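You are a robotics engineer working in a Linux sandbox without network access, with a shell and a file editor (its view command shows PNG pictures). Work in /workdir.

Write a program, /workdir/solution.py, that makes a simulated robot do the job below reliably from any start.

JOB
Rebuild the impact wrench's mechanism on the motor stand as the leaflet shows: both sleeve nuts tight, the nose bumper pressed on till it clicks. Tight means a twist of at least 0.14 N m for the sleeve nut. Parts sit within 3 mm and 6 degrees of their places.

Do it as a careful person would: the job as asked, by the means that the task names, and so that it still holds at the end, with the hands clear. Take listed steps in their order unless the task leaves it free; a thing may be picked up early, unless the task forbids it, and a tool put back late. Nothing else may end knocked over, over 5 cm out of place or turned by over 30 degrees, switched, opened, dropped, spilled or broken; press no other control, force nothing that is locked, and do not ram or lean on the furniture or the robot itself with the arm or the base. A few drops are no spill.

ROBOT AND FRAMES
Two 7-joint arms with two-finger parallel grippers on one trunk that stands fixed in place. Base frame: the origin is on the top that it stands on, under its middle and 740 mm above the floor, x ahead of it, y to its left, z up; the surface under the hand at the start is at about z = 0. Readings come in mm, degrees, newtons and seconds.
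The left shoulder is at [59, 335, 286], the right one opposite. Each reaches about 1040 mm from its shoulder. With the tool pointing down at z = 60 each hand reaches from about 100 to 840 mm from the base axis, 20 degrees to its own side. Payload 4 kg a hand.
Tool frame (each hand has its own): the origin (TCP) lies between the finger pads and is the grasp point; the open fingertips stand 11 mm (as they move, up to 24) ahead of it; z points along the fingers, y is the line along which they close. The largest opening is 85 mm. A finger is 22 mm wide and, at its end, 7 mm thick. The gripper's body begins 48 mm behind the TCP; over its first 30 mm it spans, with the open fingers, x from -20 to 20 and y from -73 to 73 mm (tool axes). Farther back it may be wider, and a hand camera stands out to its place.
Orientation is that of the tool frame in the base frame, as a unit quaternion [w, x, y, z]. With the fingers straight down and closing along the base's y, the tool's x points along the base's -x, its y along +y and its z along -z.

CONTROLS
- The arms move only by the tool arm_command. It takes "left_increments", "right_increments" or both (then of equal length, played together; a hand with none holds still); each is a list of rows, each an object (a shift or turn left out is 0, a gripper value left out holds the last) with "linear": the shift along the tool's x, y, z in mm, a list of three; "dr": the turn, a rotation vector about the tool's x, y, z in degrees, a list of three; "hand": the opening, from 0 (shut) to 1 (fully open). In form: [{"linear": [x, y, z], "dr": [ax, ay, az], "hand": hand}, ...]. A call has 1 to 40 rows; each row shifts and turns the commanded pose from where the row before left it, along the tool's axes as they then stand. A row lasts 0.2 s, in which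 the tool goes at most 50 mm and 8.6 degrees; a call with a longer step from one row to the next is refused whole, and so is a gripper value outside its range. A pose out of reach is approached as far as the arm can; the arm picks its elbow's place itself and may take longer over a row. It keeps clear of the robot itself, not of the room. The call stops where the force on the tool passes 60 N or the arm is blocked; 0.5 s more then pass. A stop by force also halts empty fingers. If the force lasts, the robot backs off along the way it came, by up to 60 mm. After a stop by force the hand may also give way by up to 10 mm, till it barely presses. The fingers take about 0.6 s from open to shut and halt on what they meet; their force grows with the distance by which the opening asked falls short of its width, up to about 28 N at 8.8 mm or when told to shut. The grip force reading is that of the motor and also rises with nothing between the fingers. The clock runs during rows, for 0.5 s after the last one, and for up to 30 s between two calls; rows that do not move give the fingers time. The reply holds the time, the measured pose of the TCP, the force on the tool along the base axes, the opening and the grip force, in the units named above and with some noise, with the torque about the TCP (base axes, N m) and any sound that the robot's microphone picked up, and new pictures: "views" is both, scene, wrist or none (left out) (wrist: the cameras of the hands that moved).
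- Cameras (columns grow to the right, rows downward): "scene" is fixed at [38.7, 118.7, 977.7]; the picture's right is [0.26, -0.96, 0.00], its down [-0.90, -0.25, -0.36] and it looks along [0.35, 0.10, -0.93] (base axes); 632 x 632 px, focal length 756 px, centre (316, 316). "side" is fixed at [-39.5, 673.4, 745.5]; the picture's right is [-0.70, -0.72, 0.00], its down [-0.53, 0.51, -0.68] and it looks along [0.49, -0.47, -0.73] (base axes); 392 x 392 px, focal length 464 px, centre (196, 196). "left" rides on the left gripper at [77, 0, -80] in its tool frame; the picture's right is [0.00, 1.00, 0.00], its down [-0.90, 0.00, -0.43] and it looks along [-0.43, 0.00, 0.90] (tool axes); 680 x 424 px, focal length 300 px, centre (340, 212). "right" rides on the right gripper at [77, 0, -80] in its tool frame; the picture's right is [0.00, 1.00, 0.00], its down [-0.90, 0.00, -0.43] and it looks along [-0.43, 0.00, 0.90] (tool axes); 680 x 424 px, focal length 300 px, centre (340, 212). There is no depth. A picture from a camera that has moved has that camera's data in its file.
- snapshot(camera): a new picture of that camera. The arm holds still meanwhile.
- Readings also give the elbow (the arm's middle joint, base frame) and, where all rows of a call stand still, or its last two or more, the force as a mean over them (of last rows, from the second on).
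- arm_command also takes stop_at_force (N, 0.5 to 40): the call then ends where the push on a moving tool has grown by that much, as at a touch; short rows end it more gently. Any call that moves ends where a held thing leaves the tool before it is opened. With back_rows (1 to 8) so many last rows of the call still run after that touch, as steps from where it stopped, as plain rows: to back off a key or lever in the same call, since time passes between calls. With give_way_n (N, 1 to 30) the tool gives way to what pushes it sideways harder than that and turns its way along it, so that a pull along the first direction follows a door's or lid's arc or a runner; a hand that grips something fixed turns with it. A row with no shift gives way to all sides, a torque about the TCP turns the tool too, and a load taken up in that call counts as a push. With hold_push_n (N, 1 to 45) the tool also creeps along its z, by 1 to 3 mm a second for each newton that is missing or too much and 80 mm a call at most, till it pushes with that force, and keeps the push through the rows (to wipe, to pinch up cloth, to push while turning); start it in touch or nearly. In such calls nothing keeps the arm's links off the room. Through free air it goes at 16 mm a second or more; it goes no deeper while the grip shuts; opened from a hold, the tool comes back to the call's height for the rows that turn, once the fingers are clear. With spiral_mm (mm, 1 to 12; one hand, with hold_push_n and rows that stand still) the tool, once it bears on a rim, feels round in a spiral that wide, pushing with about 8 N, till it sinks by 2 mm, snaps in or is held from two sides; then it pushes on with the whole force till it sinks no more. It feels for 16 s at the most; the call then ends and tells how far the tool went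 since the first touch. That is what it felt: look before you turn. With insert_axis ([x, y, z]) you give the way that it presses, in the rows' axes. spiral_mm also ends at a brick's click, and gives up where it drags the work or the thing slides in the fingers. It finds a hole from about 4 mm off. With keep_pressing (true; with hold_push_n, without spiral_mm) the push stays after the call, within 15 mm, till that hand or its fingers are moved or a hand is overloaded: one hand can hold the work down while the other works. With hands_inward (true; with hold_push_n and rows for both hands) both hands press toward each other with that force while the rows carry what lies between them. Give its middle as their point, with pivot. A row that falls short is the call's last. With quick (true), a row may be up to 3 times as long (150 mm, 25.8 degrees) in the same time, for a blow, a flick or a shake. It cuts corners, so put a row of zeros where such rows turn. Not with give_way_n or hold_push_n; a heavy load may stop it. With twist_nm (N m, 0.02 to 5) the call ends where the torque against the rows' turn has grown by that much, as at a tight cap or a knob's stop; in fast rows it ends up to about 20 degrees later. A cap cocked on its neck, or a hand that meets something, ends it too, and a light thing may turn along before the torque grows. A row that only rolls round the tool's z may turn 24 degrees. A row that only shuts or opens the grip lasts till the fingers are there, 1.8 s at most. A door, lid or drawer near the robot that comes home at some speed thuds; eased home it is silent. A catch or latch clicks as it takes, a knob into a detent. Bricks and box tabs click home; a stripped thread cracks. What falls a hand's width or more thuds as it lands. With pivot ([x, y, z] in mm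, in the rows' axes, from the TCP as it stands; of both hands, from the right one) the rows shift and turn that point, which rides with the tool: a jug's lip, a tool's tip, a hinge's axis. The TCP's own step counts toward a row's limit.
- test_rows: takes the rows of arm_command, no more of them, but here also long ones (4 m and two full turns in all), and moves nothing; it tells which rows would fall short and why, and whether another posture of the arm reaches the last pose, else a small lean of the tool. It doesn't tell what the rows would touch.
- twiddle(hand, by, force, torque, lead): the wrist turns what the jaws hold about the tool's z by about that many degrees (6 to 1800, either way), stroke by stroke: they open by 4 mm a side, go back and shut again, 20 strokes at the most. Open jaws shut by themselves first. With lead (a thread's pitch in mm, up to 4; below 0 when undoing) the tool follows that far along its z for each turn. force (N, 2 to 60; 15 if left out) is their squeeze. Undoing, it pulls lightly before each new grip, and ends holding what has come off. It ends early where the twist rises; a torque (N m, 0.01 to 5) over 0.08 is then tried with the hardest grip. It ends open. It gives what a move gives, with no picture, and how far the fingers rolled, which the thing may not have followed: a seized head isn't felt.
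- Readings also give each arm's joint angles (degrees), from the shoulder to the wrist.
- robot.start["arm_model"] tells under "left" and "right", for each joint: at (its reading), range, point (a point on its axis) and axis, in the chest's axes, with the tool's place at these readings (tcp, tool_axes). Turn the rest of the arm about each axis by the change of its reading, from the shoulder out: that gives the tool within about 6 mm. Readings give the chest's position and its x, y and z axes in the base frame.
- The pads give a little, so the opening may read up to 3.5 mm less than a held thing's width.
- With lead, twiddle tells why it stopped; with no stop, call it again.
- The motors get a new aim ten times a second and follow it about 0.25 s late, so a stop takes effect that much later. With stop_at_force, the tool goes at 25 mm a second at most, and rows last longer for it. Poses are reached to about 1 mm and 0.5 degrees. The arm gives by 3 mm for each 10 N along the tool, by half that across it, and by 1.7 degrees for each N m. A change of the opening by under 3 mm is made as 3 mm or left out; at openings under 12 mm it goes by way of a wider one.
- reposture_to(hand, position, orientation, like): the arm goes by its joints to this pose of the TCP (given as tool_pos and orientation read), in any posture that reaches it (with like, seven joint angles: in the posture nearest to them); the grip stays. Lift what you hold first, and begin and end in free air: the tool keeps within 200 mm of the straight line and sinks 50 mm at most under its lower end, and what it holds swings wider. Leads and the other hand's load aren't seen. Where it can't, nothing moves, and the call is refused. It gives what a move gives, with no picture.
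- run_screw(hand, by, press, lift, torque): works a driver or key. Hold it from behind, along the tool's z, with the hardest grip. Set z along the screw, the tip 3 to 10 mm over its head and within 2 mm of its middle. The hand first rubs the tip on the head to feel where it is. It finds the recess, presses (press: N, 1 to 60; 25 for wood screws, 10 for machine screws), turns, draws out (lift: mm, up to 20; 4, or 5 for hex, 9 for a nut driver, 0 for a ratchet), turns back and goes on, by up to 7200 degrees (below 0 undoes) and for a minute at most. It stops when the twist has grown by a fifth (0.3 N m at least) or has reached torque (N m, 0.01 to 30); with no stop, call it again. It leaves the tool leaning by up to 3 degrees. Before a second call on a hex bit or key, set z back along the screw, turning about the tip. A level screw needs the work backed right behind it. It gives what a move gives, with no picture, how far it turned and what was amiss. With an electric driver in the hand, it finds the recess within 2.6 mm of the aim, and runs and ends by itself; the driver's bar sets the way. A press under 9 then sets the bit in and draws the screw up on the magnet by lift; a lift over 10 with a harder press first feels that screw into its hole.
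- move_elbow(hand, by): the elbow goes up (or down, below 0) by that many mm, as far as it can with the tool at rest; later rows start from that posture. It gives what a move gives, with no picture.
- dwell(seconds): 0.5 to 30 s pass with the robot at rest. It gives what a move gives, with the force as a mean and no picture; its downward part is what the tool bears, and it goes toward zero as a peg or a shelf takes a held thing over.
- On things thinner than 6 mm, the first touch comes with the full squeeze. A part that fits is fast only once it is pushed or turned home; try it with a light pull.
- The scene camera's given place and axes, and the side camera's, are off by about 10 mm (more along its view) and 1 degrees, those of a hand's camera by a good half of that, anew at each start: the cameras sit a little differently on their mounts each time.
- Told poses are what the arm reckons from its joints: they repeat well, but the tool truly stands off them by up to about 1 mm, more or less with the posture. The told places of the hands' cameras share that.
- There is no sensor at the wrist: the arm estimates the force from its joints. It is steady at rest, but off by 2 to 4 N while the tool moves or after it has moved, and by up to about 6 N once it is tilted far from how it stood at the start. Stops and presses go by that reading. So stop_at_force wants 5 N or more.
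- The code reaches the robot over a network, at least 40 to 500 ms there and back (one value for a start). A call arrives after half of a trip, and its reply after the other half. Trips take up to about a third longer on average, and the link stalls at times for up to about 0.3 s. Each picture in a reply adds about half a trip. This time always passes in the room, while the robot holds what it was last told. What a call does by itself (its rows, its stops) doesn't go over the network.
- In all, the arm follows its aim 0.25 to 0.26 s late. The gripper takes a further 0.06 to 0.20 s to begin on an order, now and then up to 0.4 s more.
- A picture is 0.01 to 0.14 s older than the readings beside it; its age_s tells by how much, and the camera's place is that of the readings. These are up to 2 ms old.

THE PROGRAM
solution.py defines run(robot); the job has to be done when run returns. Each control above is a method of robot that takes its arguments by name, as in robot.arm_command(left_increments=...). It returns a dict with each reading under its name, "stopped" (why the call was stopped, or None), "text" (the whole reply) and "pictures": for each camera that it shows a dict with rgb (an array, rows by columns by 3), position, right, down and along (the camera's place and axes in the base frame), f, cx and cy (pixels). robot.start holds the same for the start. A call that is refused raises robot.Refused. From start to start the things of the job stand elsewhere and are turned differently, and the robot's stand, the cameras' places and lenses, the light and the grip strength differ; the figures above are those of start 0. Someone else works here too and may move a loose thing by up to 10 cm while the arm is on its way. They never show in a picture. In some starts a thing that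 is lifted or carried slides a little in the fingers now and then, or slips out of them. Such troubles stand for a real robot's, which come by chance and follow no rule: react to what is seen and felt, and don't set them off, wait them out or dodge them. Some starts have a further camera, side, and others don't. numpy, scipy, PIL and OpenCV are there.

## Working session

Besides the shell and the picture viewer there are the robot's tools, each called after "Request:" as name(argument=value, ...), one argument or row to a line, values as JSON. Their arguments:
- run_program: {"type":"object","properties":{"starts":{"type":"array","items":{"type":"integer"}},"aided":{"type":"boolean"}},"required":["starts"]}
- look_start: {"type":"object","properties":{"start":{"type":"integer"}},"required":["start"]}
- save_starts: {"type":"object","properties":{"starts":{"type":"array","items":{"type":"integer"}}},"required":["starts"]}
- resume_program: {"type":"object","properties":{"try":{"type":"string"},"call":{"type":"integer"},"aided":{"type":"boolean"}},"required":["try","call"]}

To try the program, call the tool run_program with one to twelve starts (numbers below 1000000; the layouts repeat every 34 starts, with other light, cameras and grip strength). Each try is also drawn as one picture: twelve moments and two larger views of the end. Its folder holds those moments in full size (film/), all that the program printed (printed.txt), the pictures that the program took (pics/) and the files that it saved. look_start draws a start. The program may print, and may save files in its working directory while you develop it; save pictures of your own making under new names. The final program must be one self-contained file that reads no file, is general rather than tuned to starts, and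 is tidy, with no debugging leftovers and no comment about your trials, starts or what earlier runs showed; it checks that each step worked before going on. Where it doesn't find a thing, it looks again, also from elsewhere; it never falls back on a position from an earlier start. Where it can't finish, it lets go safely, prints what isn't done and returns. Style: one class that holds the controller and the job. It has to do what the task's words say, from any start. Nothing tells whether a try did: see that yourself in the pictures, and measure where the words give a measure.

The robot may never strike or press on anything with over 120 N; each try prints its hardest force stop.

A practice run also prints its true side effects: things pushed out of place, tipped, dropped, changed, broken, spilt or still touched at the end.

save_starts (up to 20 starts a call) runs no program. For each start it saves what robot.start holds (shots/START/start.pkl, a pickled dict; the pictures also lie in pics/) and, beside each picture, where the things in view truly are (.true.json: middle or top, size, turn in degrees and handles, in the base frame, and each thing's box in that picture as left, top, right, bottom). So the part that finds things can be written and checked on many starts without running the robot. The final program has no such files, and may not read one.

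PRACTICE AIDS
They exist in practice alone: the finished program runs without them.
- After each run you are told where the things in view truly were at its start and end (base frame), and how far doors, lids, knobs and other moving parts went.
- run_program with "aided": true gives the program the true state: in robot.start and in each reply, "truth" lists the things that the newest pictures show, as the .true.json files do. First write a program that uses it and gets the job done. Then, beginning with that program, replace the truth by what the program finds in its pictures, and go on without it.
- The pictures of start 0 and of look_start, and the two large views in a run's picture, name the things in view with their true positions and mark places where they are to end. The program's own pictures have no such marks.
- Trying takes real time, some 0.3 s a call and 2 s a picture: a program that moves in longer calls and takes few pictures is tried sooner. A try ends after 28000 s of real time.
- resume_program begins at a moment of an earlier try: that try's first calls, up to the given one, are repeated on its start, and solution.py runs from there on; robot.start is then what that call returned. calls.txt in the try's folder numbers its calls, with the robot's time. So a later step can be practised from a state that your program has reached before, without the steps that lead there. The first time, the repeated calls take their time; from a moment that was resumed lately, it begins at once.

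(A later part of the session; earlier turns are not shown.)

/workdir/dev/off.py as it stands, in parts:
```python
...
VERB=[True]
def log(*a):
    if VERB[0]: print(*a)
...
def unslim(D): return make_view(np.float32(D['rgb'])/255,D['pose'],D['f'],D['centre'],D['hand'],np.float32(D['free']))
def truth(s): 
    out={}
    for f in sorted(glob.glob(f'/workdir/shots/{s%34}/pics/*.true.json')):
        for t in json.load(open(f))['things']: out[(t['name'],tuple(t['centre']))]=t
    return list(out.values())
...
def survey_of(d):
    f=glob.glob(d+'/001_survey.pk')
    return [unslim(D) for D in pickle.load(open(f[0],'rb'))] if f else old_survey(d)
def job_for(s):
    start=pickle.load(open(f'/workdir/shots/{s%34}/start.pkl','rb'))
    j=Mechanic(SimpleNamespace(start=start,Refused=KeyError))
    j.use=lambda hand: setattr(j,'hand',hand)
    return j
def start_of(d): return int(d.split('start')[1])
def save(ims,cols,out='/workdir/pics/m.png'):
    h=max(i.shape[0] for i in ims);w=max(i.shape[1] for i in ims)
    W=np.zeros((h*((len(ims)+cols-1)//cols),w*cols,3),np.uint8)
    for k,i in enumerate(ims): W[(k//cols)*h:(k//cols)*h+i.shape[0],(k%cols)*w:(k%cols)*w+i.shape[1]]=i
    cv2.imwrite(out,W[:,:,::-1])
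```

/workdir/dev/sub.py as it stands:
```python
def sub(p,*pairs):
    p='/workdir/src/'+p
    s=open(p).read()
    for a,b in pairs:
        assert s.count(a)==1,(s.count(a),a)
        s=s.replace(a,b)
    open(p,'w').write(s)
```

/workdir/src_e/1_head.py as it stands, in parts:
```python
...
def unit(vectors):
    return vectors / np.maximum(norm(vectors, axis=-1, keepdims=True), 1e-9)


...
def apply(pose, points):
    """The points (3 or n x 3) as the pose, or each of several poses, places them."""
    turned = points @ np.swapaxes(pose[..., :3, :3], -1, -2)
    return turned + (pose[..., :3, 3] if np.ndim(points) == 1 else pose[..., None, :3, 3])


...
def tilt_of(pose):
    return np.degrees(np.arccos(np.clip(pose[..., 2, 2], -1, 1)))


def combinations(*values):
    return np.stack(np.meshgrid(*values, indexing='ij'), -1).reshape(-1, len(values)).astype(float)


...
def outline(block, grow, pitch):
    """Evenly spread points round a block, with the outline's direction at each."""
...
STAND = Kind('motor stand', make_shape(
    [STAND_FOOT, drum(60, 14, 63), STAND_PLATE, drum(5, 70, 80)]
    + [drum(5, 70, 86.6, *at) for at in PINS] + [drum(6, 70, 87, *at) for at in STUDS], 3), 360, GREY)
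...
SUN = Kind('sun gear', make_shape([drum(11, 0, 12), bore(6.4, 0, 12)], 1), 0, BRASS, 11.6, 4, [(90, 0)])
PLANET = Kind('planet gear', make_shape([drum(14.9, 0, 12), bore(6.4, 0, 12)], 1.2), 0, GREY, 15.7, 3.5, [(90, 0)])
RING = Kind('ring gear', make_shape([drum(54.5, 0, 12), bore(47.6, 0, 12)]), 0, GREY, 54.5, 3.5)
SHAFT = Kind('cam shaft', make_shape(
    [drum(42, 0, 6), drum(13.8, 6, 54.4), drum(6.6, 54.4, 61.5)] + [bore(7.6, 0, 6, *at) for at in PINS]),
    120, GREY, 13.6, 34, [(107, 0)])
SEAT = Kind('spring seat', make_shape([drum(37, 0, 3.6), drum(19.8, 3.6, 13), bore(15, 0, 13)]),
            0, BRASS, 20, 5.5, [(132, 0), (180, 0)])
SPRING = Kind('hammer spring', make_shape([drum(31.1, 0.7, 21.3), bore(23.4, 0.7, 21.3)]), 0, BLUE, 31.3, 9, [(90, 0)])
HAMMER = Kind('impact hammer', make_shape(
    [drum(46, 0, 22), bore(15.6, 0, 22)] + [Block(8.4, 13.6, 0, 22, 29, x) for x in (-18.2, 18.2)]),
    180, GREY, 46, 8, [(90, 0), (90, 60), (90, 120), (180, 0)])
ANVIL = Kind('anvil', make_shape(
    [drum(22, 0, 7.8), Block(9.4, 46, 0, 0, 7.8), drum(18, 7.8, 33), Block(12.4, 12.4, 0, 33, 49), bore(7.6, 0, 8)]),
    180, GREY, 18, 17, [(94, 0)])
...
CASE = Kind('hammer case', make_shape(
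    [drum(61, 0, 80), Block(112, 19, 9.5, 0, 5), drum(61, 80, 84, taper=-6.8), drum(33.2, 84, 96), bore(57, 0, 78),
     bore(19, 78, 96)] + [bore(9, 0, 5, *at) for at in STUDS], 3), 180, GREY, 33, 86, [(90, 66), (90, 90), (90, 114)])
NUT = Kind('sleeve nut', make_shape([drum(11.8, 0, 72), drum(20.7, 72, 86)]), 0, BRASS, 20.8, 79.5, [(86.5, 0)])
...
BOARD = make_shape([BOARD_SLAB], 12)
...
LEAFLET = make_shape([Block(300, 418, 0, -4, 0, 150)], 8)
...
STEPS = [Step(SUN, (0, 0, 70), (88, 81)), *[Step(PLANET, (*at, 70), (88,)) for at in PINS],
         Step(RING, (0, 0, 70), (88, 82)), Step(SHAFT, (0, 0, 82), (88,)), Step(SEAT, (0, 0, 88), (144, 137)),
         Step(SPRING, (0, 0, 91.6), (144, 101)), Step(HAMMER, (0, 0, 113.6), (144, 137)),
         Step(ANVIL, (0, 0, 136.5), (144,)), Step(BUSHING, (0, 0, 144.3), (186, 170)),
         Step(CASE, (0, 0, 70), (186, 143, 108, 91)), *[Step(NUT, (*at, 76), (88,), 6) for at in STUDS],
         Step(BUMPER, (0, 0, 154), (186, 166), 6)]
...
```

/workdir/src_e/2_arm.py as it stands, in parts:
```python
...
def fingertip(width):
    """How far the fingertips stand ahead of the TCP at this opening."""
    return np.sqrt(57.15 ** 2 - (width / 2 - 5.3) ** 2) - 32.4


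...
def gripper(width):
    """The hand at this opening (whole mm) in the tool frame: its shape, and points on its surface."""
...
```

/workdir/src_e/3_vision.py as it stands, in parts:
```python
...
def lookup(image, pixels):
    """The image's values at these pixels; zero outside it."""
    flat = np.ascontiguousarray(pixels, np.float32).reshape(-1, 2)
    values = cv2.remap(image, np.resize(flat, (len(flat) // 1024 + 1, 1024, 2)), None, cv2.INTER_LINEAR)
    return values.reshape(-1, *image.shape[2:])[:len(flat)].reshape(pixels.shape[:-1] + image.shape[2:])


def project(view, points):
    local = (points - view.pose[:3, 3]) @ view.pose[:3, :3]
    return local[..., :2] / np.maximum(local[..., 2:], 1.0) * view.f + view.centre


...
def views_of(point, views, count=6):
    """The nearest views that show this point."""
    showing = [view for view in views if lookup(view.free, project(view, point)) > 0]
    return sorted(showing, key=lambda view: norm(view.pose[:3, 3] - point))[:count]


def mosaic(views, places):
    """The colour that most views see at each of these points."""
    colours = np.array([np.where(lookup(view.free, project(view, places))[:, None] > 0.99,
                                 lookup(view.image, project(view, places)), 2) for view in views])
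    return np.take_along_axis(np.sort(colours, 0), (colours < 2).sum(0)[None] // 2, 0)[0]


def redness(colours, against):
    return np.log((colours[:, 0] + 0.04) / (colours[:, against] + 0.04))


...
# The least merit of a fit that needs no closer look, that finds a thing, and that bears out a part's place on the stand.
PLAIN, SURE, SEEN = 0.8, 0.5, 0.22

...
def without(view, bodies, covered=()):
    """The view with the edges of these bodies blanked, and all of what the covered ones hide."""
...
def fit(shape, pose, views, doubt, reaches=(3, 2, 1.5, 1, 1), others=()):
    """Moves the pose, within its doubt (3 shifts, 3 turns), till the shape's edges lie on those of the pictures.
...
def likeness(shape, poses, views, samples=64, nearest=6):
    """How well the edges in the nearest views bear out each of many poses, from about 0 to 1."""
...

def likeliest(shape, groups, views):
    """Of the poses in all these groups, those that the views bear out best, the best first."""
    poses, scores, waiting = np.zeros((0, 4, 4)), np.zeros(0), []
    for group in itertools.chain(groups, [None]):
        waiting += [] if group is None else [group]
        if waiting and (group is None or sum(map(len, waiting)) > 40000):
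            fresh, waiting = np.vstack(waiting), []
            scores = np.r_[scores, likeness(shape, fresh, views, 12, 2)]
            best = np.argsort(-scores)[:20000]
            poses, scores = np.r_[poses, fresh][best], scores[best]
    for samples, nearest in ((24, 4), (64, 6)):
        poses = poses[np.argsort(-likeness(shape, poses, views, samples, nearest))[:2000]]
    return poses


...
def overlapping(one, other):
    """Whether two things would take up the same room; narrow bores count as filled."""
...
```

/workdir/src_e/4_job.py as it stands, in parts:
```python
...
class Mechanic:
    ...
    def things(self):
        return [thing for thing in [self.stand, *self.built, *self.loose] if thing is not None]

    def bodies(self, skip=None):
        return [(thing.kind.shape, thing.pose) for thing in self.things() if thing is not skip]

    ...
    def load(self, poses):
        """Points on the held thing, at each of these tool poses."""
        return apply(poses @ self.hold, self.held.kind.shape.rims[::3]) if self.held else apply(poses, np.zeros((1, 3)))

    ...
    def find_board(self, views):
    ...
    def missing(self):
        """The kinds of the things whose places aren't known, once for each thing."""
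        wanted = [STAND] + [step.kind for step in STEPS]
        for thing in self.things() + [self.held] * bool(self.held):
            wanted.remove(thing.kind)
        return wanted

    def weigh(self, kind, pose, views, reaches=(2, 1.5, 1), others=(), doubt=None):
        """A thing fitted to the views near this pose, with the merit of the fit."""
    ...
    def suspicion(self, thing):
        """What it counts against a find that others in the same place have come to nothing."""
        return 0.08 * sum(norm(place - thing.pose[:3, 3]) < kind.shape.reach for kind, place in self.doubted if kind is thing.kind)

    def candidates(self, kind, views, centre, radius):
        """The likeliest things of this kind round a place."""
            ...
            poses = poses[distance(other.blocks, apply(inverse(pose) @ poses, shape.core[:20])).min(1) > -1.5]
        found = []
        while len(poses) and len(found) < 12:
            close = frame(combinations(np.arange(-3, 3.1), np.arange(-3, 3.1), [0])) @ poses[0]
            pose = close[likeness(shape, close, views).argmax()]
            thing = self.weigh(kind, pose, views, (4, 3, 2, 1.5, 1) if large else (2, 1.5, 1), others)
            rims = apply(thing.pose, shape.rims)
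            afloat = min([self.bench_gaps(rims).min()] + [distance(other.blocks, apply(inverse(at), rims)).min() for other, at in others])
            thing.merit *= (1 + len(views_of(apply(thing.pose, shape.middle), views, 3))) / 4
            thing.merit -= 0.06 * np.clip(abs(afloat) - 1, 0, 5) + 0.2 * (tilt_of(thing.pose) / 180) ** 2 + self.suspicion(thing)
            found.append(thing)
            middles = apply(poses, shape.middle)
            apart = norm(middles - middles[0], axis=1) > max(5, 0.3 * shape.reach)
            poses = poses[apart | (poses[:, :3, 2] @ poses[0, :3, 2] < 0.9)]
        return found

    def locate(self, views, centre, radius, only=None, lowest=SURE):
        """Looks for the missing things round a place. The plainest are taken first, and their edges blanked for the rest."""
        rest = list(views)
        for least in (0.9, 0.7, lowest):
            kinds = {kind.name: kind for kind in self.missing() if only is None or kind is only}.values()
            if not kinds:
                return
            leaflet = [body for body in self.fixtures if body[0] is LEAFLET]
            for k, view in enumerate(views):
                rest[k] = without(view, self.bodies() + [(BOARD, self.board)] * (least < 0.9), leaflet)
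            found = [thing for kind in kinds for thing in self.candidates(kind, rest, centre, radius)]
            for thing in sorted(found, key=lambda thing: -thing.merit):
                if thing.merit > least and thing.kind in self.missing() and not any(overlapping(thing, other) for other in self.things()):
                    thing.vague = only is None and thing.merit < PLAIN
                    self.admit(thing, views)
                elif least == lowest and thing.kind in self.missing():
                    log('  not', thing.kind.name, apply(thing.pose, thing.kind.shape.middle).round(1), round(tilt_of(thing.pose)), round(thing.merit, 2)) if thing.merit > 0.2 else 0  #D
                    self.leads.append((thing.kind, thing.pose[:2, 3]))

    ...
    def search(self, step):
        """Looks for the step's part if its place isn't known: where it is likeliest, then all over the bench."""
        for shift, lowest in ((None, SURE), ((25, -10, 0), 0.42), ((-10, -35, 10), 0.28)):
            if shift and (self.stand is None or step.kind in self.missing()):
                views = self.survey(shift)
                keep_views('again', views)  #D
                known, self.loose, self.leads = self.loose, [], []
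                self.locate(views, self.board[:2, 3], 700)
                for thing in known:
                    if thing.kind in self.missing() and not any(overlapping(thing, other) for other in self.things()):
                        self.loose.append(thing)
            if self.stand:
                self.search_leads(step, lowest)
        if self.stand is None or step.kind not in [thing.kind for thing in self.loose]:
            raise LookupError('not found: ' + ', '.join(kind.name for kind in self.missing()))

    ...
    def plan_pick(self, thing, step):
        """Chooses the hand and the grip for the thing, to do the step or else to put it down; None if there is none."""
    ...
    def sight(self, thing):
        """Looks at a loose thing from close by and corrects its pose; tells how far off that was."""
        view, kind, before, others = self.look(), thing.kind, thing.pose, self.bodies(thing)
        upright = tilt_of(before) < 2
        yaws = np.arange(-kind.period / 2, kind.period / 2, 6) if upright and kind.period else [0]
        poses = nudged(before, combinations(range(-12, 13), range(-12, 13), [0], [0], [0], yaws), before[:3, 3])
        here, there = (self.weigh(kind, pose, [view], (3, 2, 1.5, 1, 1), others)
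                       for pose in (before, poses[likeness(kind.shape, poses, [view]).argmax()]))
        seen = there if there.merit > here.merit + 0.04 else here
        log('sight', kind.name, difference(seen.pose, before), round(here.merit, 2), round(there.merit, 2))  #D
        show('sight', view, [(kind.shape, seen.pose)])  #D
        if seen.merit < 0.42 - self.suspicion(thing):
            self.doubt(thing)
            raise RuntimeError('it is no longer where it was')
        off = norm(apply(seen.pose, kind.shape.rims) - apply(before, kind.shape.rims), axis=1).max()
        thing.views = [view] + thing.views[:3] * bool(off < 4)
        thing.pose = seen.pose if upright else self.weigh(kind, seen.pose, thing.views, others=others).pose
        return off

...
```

View /workdir/pics/m.png

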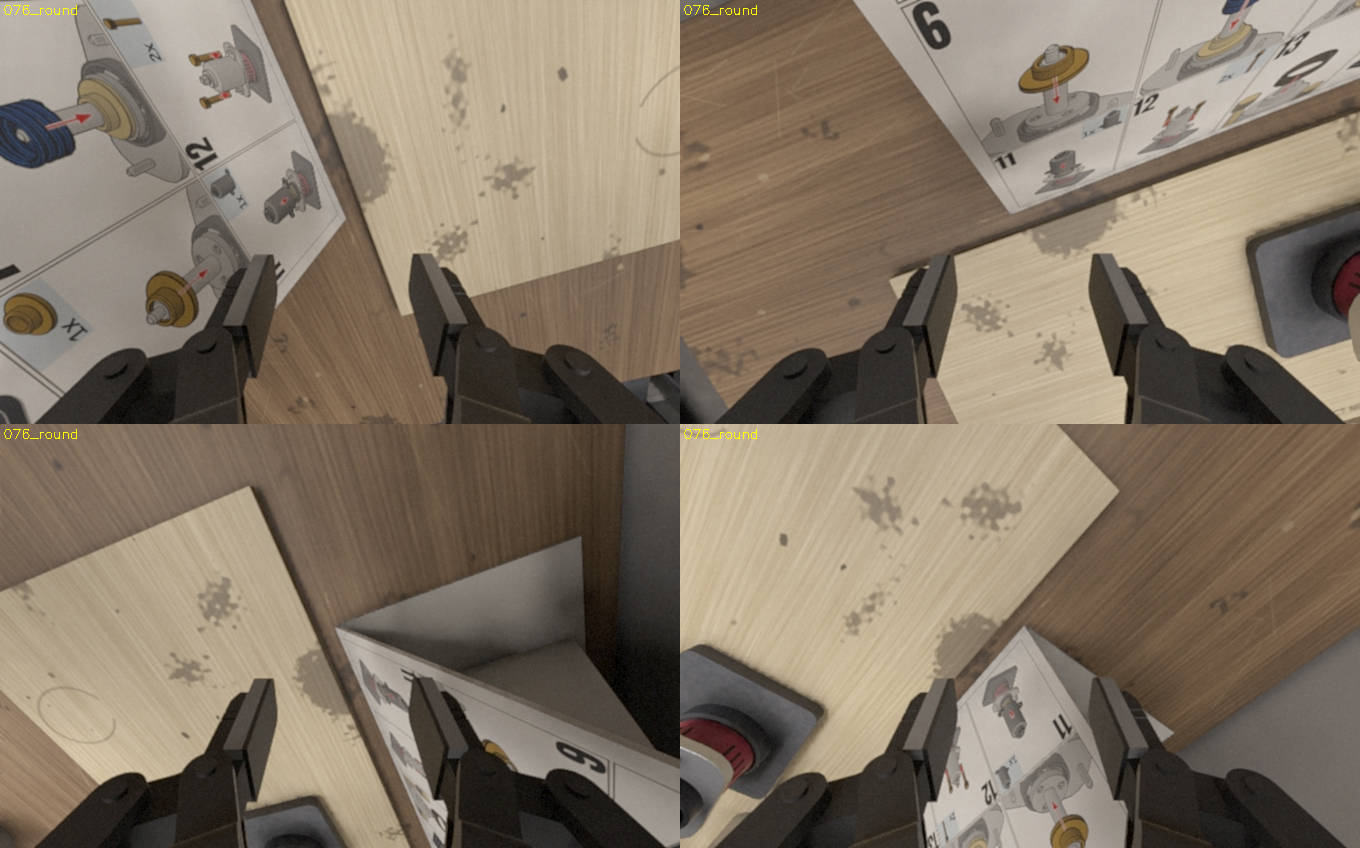

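```bash
cd /workdir && for r in runs/*_start10; do echo $r; grep "anvil" $r/log.txt | grep "found\|plan\|sight\| not " | head -6 | cut -c1-140; tail -1 $r/printed.txt | cut -c1-100; done; echo; for r in runs/0[23][0-9]_*; do awk -v r=${r:5} '/^plan /{exit} /^found/{ if ($NF<0.8) print r, $0}' $r/log.txt; done | cut -c1-110
```

```text
runs/009_start10
runs/017_start10
  not anvil [ 236.1 -616.5   24.5] 0 0.38
  not anvil [ 260.9 -601.4   24.5] 0 0.32
  not anvil [ 253.5 -616.8   24.5] 0 0.27
  not anvil [ 362.5 -612.7    9.9] 94 0.23
  not anvil [ 327.  -540.5    9.7] 95 0.23
found anvil [ 315.5 -527.9    9.4] 97 0.54
Not put on: anvil, bronze bushing, hammer case, sleeve nut, sleeve nut, nose bumper
runs/019_start10
  not anvil [ 315.1 -526.8    9.8] 95 0.27
  not anvil [ 326.9 -540.     9.7] 95 0.23
  not anvil [ 315.5 -527.6    9.4] 97 0.47
  not anvil [ 226.  -643.1   24.5] 0 0.37
  not anvil [ 228.4 -637.7   24.5] 0 0.36
  not anvil [ 327.1 -539.9    9.7] 95 0.27
Not put on: planet gear, ring gear, cam shaft, spring seat, hammer spring, impact hammer, anvil, bro
runs/020_start10
  not anvil [ 326.9 -540.8    9.8] 95 0.21
  not anvil [ 315.6 -528.1   10. ] 95 0.37
  not anvil [ 332.7 -537.6    9.9] 96 0.24
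  not anvil [ 319.4 -529.2   24.5] 0 0.24
  not anvil [ 338.9 -527.5   10.2] 97 0.24
  not anvil [ 331.9 -525.9   29.1] 16 0.22
Not put on: anvil, bronze bushing, hammer case, sleeve nut, sleeve nut, nose bumper
runs/021_start10
  not anvil [ 327.  -540.7    9.6] 95 0.23
  not anvil [ 315.4 -528.2   10.5] 96 0.4
  not anvil [ 324.1 -530.4   28.5] 16 0.32
  not anvil [ 333.4 -524.8   28.5] 15 0.23
  not anvil [ 333.3 -536.7   10.1] 93 0.22
  not anvil [ 316.  -532.9   24.5] 0 0.22
Done.

020_start17 found nose bumper [ 343.7 -254.5   14.3] 24 0.65
020_start29 found anvil [ 177.1 -329.5    9. ] 97 0.61
020_start3 found anvil [ 207.1 -140.6   30.1] 19 0.65
021_start1 found nose bumper [ 194.8 -299.8   18.1] 39 0.7
021_start29 found anvil [ 177.  -329.6    9.1] 97 0.59
022_start12 found sun gear [265.1 339.4  18. ] 0 0.77
022_start12 found planet gear [218.9 359.3   7.4] 86 0.64
022_start5 found impact hammer [494.3 302.4  26.5] 0 0.79
022_start5 found bronze bushing [ 325.2 -303.    12.2] 42 0.75
022_start6 found anvil [ 354.4 -429.7    9.6] 92 0.52
023_start16 found bronze bushing [169.1  69.3  11.8] 38 0.77
023_start16 found nose bumper [ 160.2 -146.2   11.3] 18 0.76
023_start18 found spring seat [306.6 481.5  16.4] 30 0.63
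023_start19 found anvil [ 258.3 -340.9    9.9] 94 0.68
023_start20 found spring seat [220.6 415.6  16.7] 29 0.68
023_start20 found planet gear [373.7 537.8   6. ] 0 0.65
024_start16 found nose bumper [ 160.5 -146.2   11.8] 18 0.75
024_start16 found bronze bushing [168.3  69.2  11.5] 42 0.75
024_start19 found anvil [ 258.3 -340.7    9.9] 94 0.67
024_start21 found nose bumper [ 222.8 -469.1   17.6] 38 0.77
024_start21 found sun gear [269.   57.4  18. ] 0 0.71
024_start23 found nose bumper [ 220.4 -350.5   15.2] 29 0.69
024_start23 found planet gear [340.3 336.1   6. ] 0 0.67
025_start23 found nose bumper [ 220.8 -350.5   15.2] 27 0.69
025_start23 found planet gear [340.3 332.7   7.4] 19 0.68
025_start25 found spring seat [223.5 356.8  16.8] 31 0.69
025_start25 found cam shaft [528.3 319.   31. ] 0 0.63
025_start26 found spring seat [381.5 437.4  12.1] 17 0.75
025_start26 found anvil [ 364.3 -330.8    9.9] 90 0.56
025_start26 found spring seat [381.4 437.5  12. ] 17 0.7
025_start26 found sun gear [376.2 471.4   5.2] 89 0.28
025_start28 found spring seat [216.5 371.9  15.8] 28 0.7
026_start30 found spring seat [220.2 429.8  16.5] 38 0.7
026_start31 found anvil [214.4 130.   32.8] 36 0.53
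026_start33 found spring seat [218.9 171.2  14.6] 27 0.74
026_start33 found anvil [ 274.2 -389.1   36.5] 0 0.68
026_start57 found planet gear [339.6 333.5   6.6] 84 0.64
027_start34 found anvil [ 237.7 -116.3   36.5] 0 0.78
027_start36 found sleeve nut [ 357.5 -246.4   55. ] 0 0.79
027_start60 found spring seat [380.2 438.3  12.1] 17 0.65
029_start38 found sun gear [308.9 534.    6. ] 0 0.54
029_start94 found spring seat [380.3 437.5  12.1] 17 0.67
030_start47 found nose bumper [ 308.8 -401.    17.3] 37 0.65
030_start48 found anvil [177.2  -0.4   9.8] 96 0.71
030_start48 found sun gear [270.1 375.8  18. ] 0 0.68
030_start49 found planet gear [327.2 536.4   6. ] 0 0.74
030_start56 found impact hammer [525.3 417.   20. ] 15 0.73
030_start56 found planet gear [381.5 518.4  18. ] 0 0.65
035_start66 found spring seat [333.1 329.5  14.4] 31 0.79
035_start90 found hammer case [470.1 -28.5  60. ] 0 0.78
035_start90 found nose bumper [210.6 117.5  12. ] 18 0.73
035_start90 found anvil [252.3 -69.7  36.5] 0 0.72
035_start90 found impact hammer [526.3 417.1  20.1] 15 0.69
035_start90 found planet gear [382.4 518.6  18. ] 0 0.66
036_start35 found nose bumper [ 195.2 -300.3   16.9] 39 0.78
036_start45 found planet gear [314.1 340.5   7.3] 90 0.7
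036_start63 found anvil [ 177.7 -328.2    9.1] 97 0.52awk: fatal: cannot open file `runs/028_start34/log.txt' for reading: No such file or directory
awk: fatal: cannot open file `runs/031_start56/log.txt' for reading: No such file or directory
awk: fatal: cannot open file `runs/032_start56/log.txt' for reading: No such file or directory
```

```bash
cd /workdir && cat > dev/t28.py <<'E'
# true things and best false candidates of each survey
exec(open('/workdir/dev/off.py').read())
VERB[0]=False
KINDS={s.kind.name:s.kind for s in STEPS}
for d in sys.argv[1:]:
    d='/workdir/runs/'+d; s=start_of(d); V=survey_of(d); j=job_for(s); t=time.time()
    j.find_board(V); j.locate(V,j.board[:2,3],480); T=truth(s)
    if s%34==10 and ANVIL in j.missing():
        p=pickle.load(open('/workdir/dev/anvil44.pk','rb')); x=j.weigh(ANVIL,p,V,(3,2,1.5,1)); j.loose.append(x)
    if j.missing(): print(d,'missing',[k.name for k in j.missing()]); continue
    rest=[without(v,j.bodies(),[b for b in j.fixtures if b[0] is LEAFLET]) for v in V]
    false=[]
    for k in KINDS.values():
        if k in (CASE,NUT,RING,SPRING): continue
        F=sorted(j.candidates(k,rest,j.board[:2,3],700),key=lambda t:-t.merit)
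        false+=[(k.name,x.pose,x.merit) for x in F if not any(overlapping(x,o) for o in j.things())][:5]
    pickle.dump(dict(true=[(x.kind.name,x.pose,x.merit) for x in j.things()],false=false,hues=j.hues,board=j.board,fx=[p for _,p in j.fixtures]),open(d+'/tf.pkl','wb'))
    f=max(false,key=lambda e:e[2])
    print(d[-12:],round(time.time()-t),'min true',round(min(x.merit for x in j.things()),2),'max false',f[0],f[1][:3,3].round(),round(f[2],2),flush=True)
E
export OMP_NUM_THREADS=1 OPENBLAS_NUM_THREADS=1
(python3 dev/t28.py 036_start44 021_start10 036_start63 022_start6 025_start26 026_start31 029_start38 030_start56 035_start90 022_start12 > /tmp/a.txt 2>&1 &
python3 dev/t28.py 019_start10 020_start29 020_start3 020_start17 023_start18 023_start20 024_start23 025_start25 026_start33 030_start48 > /tmp/b.txt 2>&1 ; wait); cat /tmp/a.txt /tmp/b.txt
```

```text
Still running in the background as job /tmp/bash_jobs.1000/fa5fb8b238ea (pid 30731).
```

```bash
cat /tmp/a.txt /tmp/b.txt
```

```text
/036_start44 118 min true 0.4 max false sun gear [  57. -284.    6.] 0.47
/021_start10 108 min true 0.53 max false sun gear [ 377. -487.    4.] 0.42
/036_start63 99 min true 0.52 max false bronze bushing [ 415. -306.   13.] 0.58
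s/022_start6 101 min true 0.52 max false planet gear [ 188. -612.    8.] 0.47
/workdir/runs/025_start26 missing ['anvil']
/workdir/runs/026_start31 missing ['spring seat']
/029_start38 103 min true 0.54 max false bronze bushing [215.  -6.  14.] 0.62
/030_start56 141 min true 0.65 max false bronze bushing [540. 377.  12.] 0.72
/035_start90 142 min true 0.66 max false bronze bushing [541. 377.  12.] 0.73
/022_start12 96 min true 0.64 max false bronze bushing [545. 376.  12.] 0.62
/019_start10 115 min true 0.51 max false bronze bushing [ 444. -663.   13.] 0.5
/020_start29 128 min true 0.61 max false sun gear [ 409. -308.    7.] 0.59
s/020_start3 96 min true 0.65 max false bronze bushing [540. 367.  13.] 0.61
/020_start17 120 min true 0.65 max false bronze bushing [373. 514.  12.] 0.52
/023_start18 98 min true 0.63 max false planet gear [  51. -286.    8.] 0.53
/023_start20 108 min true 0.65 max false bronze bushing [542. 377.  12.] 0.63
/024_start23 123 min true 0.67 max false sun gear [357. 521.   5.] 0.52
/025_start25 108 min true 0.63 max false bronze bushing [ 410. -306.   14.] 0.57
/026_start33 118 min true 0.68 max false planet gear [ 189. -609.    7.] 0.52
/030_start48 94 min true 0.68 max false planet gear [213.  -8.   9.] 0.53
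```

```bash
cd /workdir && cat > dev/t29.py <<'E'
# features of true things and false candidates
exec(open('/workdir/dev/off.py').read())
VERB[0]=False
KINDS={s.kind.name:s.kind for s in STEPS}; KINDS[STAND.name]=STAND
def field(image,floor,eps,chroma=0):
    smooth=np.log(cv2.GaussianBlur(image,(0,0),0.7)+floor)
    if chroma:
        c=cv2.GaussianBlur(smooth-smooth.mean(2,keepdims=True),(0,0),0.7); smooth=smooth+chroma*c
    u,v=cv2.Sobel(smooth,-1,1,0)/8,cv2.Sobel(smooth,-1,0,1)/8
    uu,vv,uv=(u*u).mean(2),(v*v).mean(2),(u*v).mean(2)
    if eps<0: eps2=cv2.GaussianBlur(np.minimum(np.sqrt(uu+vv),0.03),(0,0),12)**2*eps**2+0.005**2
    else: eps2=eps**2
    return cv2.GaussianBlur(np.dstack([vv-uu,-2*uv])/(uu+vv+eps2)[...,None],(0,0),1.0)
VAR=[(.25,.025,0),(.25,.012,0),(.1,.025,0),(.1,.025,2),(.25,.015,2),(.25,-1.5,0),(.25,-1.5,2)]
rows=[]
for f in sorted(glob.glob('/workdir/runs/*/tf.pkl'))[int(sys.argv[1])::2]:
    d=os.path.dirname(f); D=pickle.load(open(f,'rb')); V=survey_of(d)
    true=[(KINDS[n],p) for n,p,_ in D['true']]; bodies=[(k.shape,p) for k,p in true]
    items=[(1,KINDS[n],p,m) for n,p,m in D['true'] if n not in ('motor stand','hammer case','sleeve nut','ring gear','hammer spring')]+[(0,KINDS[n],p,m) for n,p,m in D['false']]
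    base=[without(v,[(BOARD,D['board'])],[(LEAFLET,D['fx'][2])]) for v in V]
    rest=[without(v,bodies) for v in base]
    feats=[dict(run=d[14:],true=t,kind=k.name,at=apply(p,k.shape.middle),tilt=float(tilt_of(p)),m=m,L=[]) for t,k,p,m in items]
    for var in VAR:
        Fs=[field(v.image,*var) for v in V]
        mk=lambda W:[w._replace(field=np.float32(np.dstack([F*(w.open>0)[...,None],w.field[...,2]]))) for w,F in zip(W,Fs)]
        B,R=mk(base),mk(rest)
        for (t,k,p,m),ft in zip(items,feats):
            near=views_of(apply(p,k.shape.middle),B if t else R)
            ft['L'].append(float(likeness(k.shape,p[None],near)[0]) if near else 0)
    for (t,k,p,m),ft in zip(items,feats):
        near=views_of(apply(p,k.shape.middle),base if t else rest)
        others=[b for b in bodies if b[1] is not p]
        ft['S']=fit(k.shape,p,near,[.01]*6,(1,),others)[1] if near else 0
        ins,outs,cons,hue=[],[],[],[]
        for v in near:
            px=project(v,apply(p,k.shape.rims)); hull=cv2.convexHull(np.float32(px))[:,0]; c=hull.mean(0)
            t_=np.linspace(0,1,4,endpoint=False)[:,None,None]; ring=(hull+(np.roll(hull,1,0)-hull)*t_).reshape(-1,2); ring=ring+unit(ring-c)*4
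            a,b=lookup(v.image,project(v,apply(p,k.shape.core))),lookup(v.image,ring)
            ha,hb=(redness(x,2)-D['hues'][v.hand] for x in (a,b))
            ins.append(((ha>k.hue[0])&(ha<k.hue[1])).mean()); outs.append(((hb>k.hue[0])&(hb<k.hue[1])).mean()); hue.append(np.median(ha))
            la,lb=np.log(a+.04),np.log(b+.04)
            w=lambda x:np.c_[x.mean(1),3*(x-x.mean(1,keepdims=True))]
            cons.append(np.median(np.sort(norm(w(la)[:,None]-w(lb)[None],axis=-1),1)[:,len(lb)//5]))
        ft.update(inside=np.mean(ins),outside=np.mean(outs),con=np.median(cons),hue=np.median(hue),n=len(near))
    rows+=feats; print(d,flush=True)
pickle.dump(rows,open(f'/tmp/feat{sys.argv[1]}.pk','wb'))
E
export OMP_NUM_THREADS=1 OPENBLAS_NUM_THREADS=1
time (python3 dev/t29.py 0 > /tmp/a.txt 2>&1 & python3 dev/t29.py 1 > /tmp/b.txt 2>&1; wait); tail -3 /tmp/a.txt
cat > dev/t30.py <<'E'
import pickle,numpy as np
np.set_printoptions(suppress=True,precision=2,linewidth=200)
R=pickle.load(open('/tmp/feat0.pk','rb'))+pickle.load(open('/tmp/feat1.pk','rb'))
R=[r for r in R if r['n']]
T=sorted([r for r in R if r['true']],key=lambda r:r['L'][0]+r['S'])[:22]; F=sorted([r for r in R if not r['true']],key=lambda r:-r['L'][0]-r['S'])[:25]
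for r in T+F: print(r['true'],r['run'],r['kind'][:7],r['at'].round(),round(r['tilt']),np.array(r['L']),np.array([r['S'],r['inside'],r['outside'],r['con'],r['hue']]))
E
python3 dev/t30.py
```

```text
/workdir/runs/029_start38
/workdir/runs/030_start56
/workdir/runs/036_start44
1 036_start44 anvil [ 317. -527.   10.] 96 [0.21 0.27 0.25 0.33 0.34 0.18 0.26] [ 0.17  0.8   0.05  0.85 -0.32]
1 019_start10 anvil [ 316. -528.   10.] 96 [0.24 0.29 0.27 0.35 0.35 0.21 0.28] [ 0.25  0.79  0.08  0.84 -0.32]
1 021_start10 anvil [ 315. -528.   10.] 96 [0.25 0.31 0.29 0.37 0.37 0.22 0.29] [ 0.26  0.79  0.06  0.86 -0.32]
1 029_start38 sun gea [309. 534.   6.] 0 [0.31 0.35 0.34 0.44 0.44 0.3  0.42] [0.23 0.84 0.   1.56 0.72]
1 022_start6 anvil [ 354. -430.   10.] 92 [0.3  0.36 0.34 0.39 0.39 0.26 0.31] [ 0.28  0.87  0.    0.74 -0.3 ]
1 036_start63 anvil [ 178. -328.    9.] 97 [0.33 0.39 0.37 0.45 0.46 0.3  0.38] [ 0.26  0.86  0.    0.91 -0.29]
1 025_start25 cam sha [528. 319.  31.] 0 [0.34 0.4  0.38 0.45 0.46 0.31 0.4 ] [ 0.3   0.88  0.04  0.85 -0.28]
1 030_start56 planet  [381. 518.  18.] 0 [0.43 0.49 0.46 0.52 0.53 0.42 0.49] [ 0.21  0.76  0.    0.62 -0.24]
1 023_start18 spring  [307. 482.  16.] 30 [0.38 0.42 0.41 0.43 0.43 0.36 0.39] [0.27 0.94 0.01 2.27 1.04]
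1 023_start20 planet  [374. 538.   6.] 0 [0.38 0.42 0.4  0.51 0.52 0.37 0.48] [ 0.27  0.69  0.01  0.82 -0.24]
1 020_start17 nose bu [ 344. -255.   14.] 24 [0.46 0.55 0.52 0.53 0.54 0.42 0.41] [0.19 0.98 0.93 0.26 0.01]
1 035_start90 planet  [382. 519.  18.] 0 [0.43 0.5  0.47 0.55 0.56 0.42 0.51] [ 0.22  0.74  0.    0.67 -0.25]
1 024_start23 planet  [340. 336.   6.] 0 [0.29 0.29 0.29 0.34 0.35 0.29 0.33] [ 0.38  0.98  0.06  0.78 -0.33]
1 020_start29 anvil [ 177. -330.    9.] 97 [0.34 0.4  0.38 0.46 0.47 0.31 0.39] [ 0.33  0.86  0.06  0.87 -0.28]
1 026_start33 anvil [ 274. -389.   37.] 0 [0.35 0.41 0.38 0.42 0.43 0.33 0.37] [ 0.33  0.64  0.02  0.56 -0.1 ]
1 020_start3 anvil [ 207. -141.   30.] 19 [0.31 0.37 0.35 0.41 0.42 0.29 0.35] [ 0.37  0.47  0.01  0.38 -0.03]
1 023_start20 sun gea [340. 519.  18.] 0 [0.42 0.46 0.45 0.51 0.51 0.41 0.48] [0.26 1.   0.18 2.18 1.06]
1 022_start12 planet  [219. 359.   7.] 86 [0.31 0.34 0.32 0.36 0.37 0.31 0.35] [ 0.37  0.93  0.02  0.64 -0.31]
1 023_start20 spring  [221. 416.  17.] 29 [0.43 0.46 0.45 0.48 0.47 0.41 0.44] [0.26 0.96 0.01 2.3  1.03]
1 035_start90 impact  [526. 417.  20.] 15 [0.4  0.45 0.45 0.47 0.47 0.38 0.4 ] [ 0.29  0.93  0.    1.19 -0.3 ]
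1 024_start23 nose bu [ 220. -351.   15.] 29 [0.49 0.58 0.54 0.59 0.61 0.47 0.51] [0.21 0.98 0.92 0.41 0.09]
1 025_start25 spring  [223. 357.  17.] 31 [0.45 0.48 0.48 0.5  0.5  0.43 0.46] [0.26 0.94 0.   2.46 1.07]
0 019_start10 sun gea [ 439. -664.    5.] 87 [0.41 0.46 0.45 0.5  0.5  0.38 0.44] [ 0.35  0.    0.33  0.38 -0.5 ]
0 035_start90 bronze  [548. 386.  14.] 80 [0.39 0.44 0.42 0.42 0.43 0.37 0.37] [0.37 0.56 0.33 0.14 0.16]
0 019_start10 sun gea [ 439. -664.    5.] 87 [0.41 0.46 0.44 0.5  0.5  0.37 0.44] [ 0.35  0.    0.33  0.38 -0.49]
0 021_start10 sun gea [ 439. -664.    5.] 87 [0.39 0.44 0.43 0.49 0.5  0.35 0.43] [ 0.35  0.    0.35  0.35 -0.5 ]
0 021_start10 sun gea [ 439. -665.    5.] 87 [0.39 0.44 0.43 0.49 0.5  0.35 0.43] [ 0.34  0.    0.34  0.35 -0.5 ]
0 030_start56 bronze  [538. 382.  13.] 80 [0.35 0.39 0.37 0.38 0.39 0.33 0.33] [0.38 0.79 0.42 0.15 0.19]
0 035_start90 bronze  [547. 385.  14.] 80 [0.38 0.43 0.41 0.41 0.42 0.37 0.37] [0.33 0.46 0.25 0.13 0.15]
0 030_start56 bronze  [545. 384.  13.] 81 [0.34 0.37 0.35 0.35 0.37 0.32 0.32] [0.37 0.76 0.42 0.14 0.18]
0 019_start10 spring  [ 407. -653.   12.] 134 [0.48 0.55 0.54 0.57 0.56 0.41 0.43] [ 0.23  0.    0.    0.42 -0.48]
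0 024_start23 spring  [602. 489.  12.] 130 [0.32 0.45 0.37 0.38 0.42 0.3  0.29] [0.38 1.   0.96 0.08 0.25]
0 035_start90 bronze  [539. 382.  13.] 80 [0.34 0.39 0.37 0.37 0.38 0.33 0.33] [0.35 0.5  0.26 0.11 0.14]
0 036_start44 planet  [ 229. -659.    7.] 89 [0.28 0.3  0.29 0.29 0.3  0.27 0.27] [ 0.4   1.    0.44  0.49 -0.21]
0 019_start10 bronze  [ 439. -666.   13.] 92 [0.37 0.42 0.4  0.46 0.46 0.34 0.4 ] [ 0.32  0.    0.21  0.19 -0.62]
0 019_start10 sun gea [ 438. -660.    5.] 93 [0.38 0.42 0.41 0.46 0.46 0.34 0.41] [ 0.3   0.    0.49  0.41 -0.48]
0 021_start10 bronze  [ 439. -666.   13.] 92 [0.35 0.4  0.38 0.44 0.45 0.32 0.39] [ 0.32  0.    0.2   0.19 -0.62]
0 035_start90 bronze  [555. 388.  13.] 81 [0.37 0.42 0.4  0.4  0.41 0.36 0.36] [0.28 0.53 0.32 0.18 0.16]
0 019_start10 bronze  [ 438. -664.   13.] 92 [0.35 0.39 0.38 0.43 0.43 0.32 0.38] [ 0.31  0.    0.23  0.21 -0.59]
0 030_start56 planet  [537. 383.   8.] 82 [0.32 0.36 0.34 0.34 0.35 0.3  0.29] [0.33 0.11 0.5  0.41 0.18]
0 030_start56 planet  [  50. -279.    7.] 91 [0.26 0.25 0.26 0.26 0.26 0.26 0.27] [0.39 0.   0.48 0.09 0.11]
0 021_start10 bronze  [ 438. -664.   13.] 92 [0.34 0.38 0.37 0.42 0.43 0.31 0.37] [ 0.31  0.    0.24  0.21 -0.6 ]
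0 023_start18 planet  [  50. -280.    8.] 91 [0.27 0.27 0.27 0.29 0.29 0.27 0.29] [0.38 0.   0.48 0.11 0.1 ]
0 030_start56 sun gea [533. 382.   6.] 83 [0.31 0.35 0.33 0.33 0.34 0.29 0.29] [0.33 0.83 0.27 0.27 0.18]
0 023_start18 sun gea [  53. -280.    6.] 91 [0.29 0.31 0.3  0.32 0.33 0.29 0.31] [0.36 0.   0.07 0.12 0.09]
0 020_start17 sun gea [436. 407.  17.] 82 [0.26 0.29 0.27 0.27 0.28 0.25 0.25] [0.38 0.01 0.   0.11 0.04]
0 021_start10 planet  [ 439. -665.    7.] 94 [0.34 0.38 0.37 0.43 0.43 0.31 0.38] [ 0.3   0.01  0.    0.3  -0.52]
real	1m28.125s
user	2m42.673s
sys	0m3.469s
```

```bash
cd /workdir && python3 - <<'E'
exec(open('/workdir/dev/sub.py').read())
sub('3_vision.py',
("PLAIN, SURE, SEEN = 0.8, 0.5, 0.22","PLAIN, SURE, SEEN = 0.95, 0.55, 0.22"),
('''def likeliest(shape, groups, views):''','''def distinctness(shape, pose, views):
    """What it counts for a find, or against it, how its colours differ from those round its outline."""
    contrasts = []
    for view in views_of(apply(pose, shape.middle), views):
        hull = cv2.convexHull(np.float32(project(view, apply(pose, shape.rims))))[:, 0]
        ring = np.linspace(hull, np.roll(hull, 1, 0), 4, endpoint=False).reshape(-1, 2)
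        inner = lookup(view.image, project(view, apply(pose, shape.core)))
        outer = lookup(view.image, ring + 4 * unit(ring - hull.mean(0)))
        steps = np.log((inner[:, None] + 0.04) / (outer + 0.04))
        contrasts.append(np.median(np.quantile(np.hypot(steps.mean(2), 5 * steps.std(2)), 0.2, axis=1)))
    return 0.3 * (min(np.median(contrasts or 0), 0.8) - 0.3)


def likeliest(shape, groups, views):'''))
sub('4_job.py',
('''            thing.merit *= (1 + len(''','''            thing.merit += distinctness(shape, thing.pose, views)
            thing.merit *= (1 + len('''),
("for least in (0.9, 0.7, lowest):","for least in (1.05, 0.85, lowest):"),
("[(BOARD, self.board)] * (least < 0.9)","[(BOARD, self.board)] * (least < 1)"),
("((None, SURE), ((25, -10, 0), 0.42), ((-10, -35, 10), 0.28))","((None, SURE), ((25, -10, 0), 0.45), ((-10, -35, 10), 0.3))"),
("if seen.merit < 0.42 - self.suspicion(thing):","if seen.merit + distinctness(kind.shape, seen.pose, [view]) < 0.42 - self.suspicion(thing):"),
("round(here.merit, 2), round(there.merit, 2))  #D","round(here.merit, 2), round(there.merit, 2), round(distinctness(kind.shape, seen.pose, [view]), 2))  #D"),
)
E
python3 build.py
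cat > dev/t31.py <<'E'
exec(open('/workdir/dev/off.py').read())
d='/workdir/runs/036_start44'
j=job_for(44); S=survey_of(d); j.find_board(S); j.locate(S,j.board[:2,3],480)
load=lambda n:[unslim(D) for D in pickle.load(open(glob.glob(f'{d}/{n}*.pk')[0],'rb'))]
for n in ('075','079','082','084'):
    print(n); V=load(n); j.loose=[x for x in j.loose if x.kind is not ANVIL]
    j.locate(V,j.board[:2,3] if n=='075' else np.array([328,-540.]),700 if n=='075' else 150,ANVIL)
pose=pickle.load(open('/workdir/dev/anvil44.pk','rb'))
j.loose=[x for x in j.loose if x.kind not in (ANVIL,SUN,PLANET,RING,SHAFT,SEAT,SPRING,HAMMER)]
x=SimpleNamespace(kind=ANVIL,pose=pose,views=[],merit=1,vague=False); j.loose.append(x)
p=j.plan_pick(x,STEPS[9])
c=apply(pose,ANVIL.shape.middle); xs,ys=np.arange(-60,60,.25)+c[0],np.arange(-60,60,.25)+c[1]
im=np.uint8(255*np.clip(mosaic(load('082')[:2]+load('079')[:2],combinations(xs,ys,[8])),0,1).reshape(len(xs),len(ys),3)**.6).copy()
px=lambda q:(int((q[1]-ys[0])*4),int((q[0]-xs[0])*4))
for q in j.hem.data: cv2.circle(im,px(q),1,(255,0,0),-1)
for q in apply(pose,ANVIL.shape.rims): cv2.circle(im,px(q),1,(0,255,0),-1)
G=gripper(p.opening)[1]; G=G[G[:,2]>fingertip(p.opening)-1]
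for q in apply(x.pose@p.grip,G): cv2.circle(im,px(q),2,(255,255,0),-1)
print(apply(x.pose@p.grip,G)[:,2].min(),apply(x.pose@p.grip,G)[:,2].max())
save([im],1)
E
python3 dev/t31.py
```

```text
dev 1712 lines
board [ 367.   -134.79   -0.  ]
cloth [ -50. -500.    0.]
found ring gear [358.9  10.   18. ] 0 1.48
found motor stand [ 381.9 -135.4   55.4] 0 1.41
found hammer spring [477.3 -74.2  22.3] 0 1.38
found bronze bushing [ 152.3 -173.6    5.4] 0 1.38
found planet gear [374.7 273.2   6. ] 0 1.37
found sleeve nut [ 359.  -345.4   54.9] 0 1.33
found spring seat [317.3 245.6   6.5] 0 1.27
found sleeve nut [ 358.8 -275.4   55. ] 0 1.23
found cam shaft [358.8 100.1  43. ] 0 1.23
found planet gear [177.9  35.2   6. ] 0 1.21
found planet gear [236.6 125.9  18. ] 0 1.19
found sun gear [283.8  65.   18. ] 0 1.08
found impact hammer [430.7  73.   26.5] 0 1.06
found hammer case [ 450.7 -282.2   60. ] 0 1.06
found nose bumper [ 213.  -313.    12.9] 22 0.91
  not anvil [ 328.3 -539.9    9.7] 94 0.28
  not anvil [ 332.  -529.9   12.8] 103 0.26
075
  not anvil [ 316.8 -526.     9.7] 96 0.41
  not anvil [ 328.5 -538.4    9.7] 95 0.31
  not anvil [541.6 103.3   9.9] 92 0.24
  not anvil [534.9 101.7  26.4] 25 0.23
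079
  not anvil [ 317.5 -527.7   10.2] 99 0.45
  not anvil [ 339.2 -522.6   15.9] 78 0.3
  not anvil [ 334.3 -539.    10. ] 95 0.28
  not anvil [ 328.9 -540.8    9.7] 94 0.23
  not anvil [ 300.6 -513.7   11.8] 91 0.22
  not anvil [ 316.8 -505.8   14.4] 82 0.22
  not anvil [ 340.2 -530.8   12.9] 99 0.21
  not anvil [ 334.1 -527.5   28.7] 16 0.21
082
  not anvil [ 317.7 -527.2   10.4] 100 0.44
  not anvil [ 338.2 -522.4   16.1] 78 0.3
  not anvil [ 335.4 -538.2    9.9] 96 0.28
  not anvil [ 341.9 -529.8    9.6] 94 0.24
  not anvil [ 336.5 -527.2   28.8] 16 0.24
  not anvil [ 317.7 -504.7   14.5] 82 0.22
084
  not anvil [ 317.2 -527.6   10. ] 97 0.47
  not anvil [ 328.5 -525.1   29.1] 26 0.27Traceback (most recent call last):
  File "/workdir/dev/t31.py", line 17, in <module>
    G=gripper(p.opening)[1]; G=G[G[:,2]>fingertip(p.opening)-1]
              ^^^^^^^^^
AttributeError: 'NoneType' object has no attribute 'opening'
```

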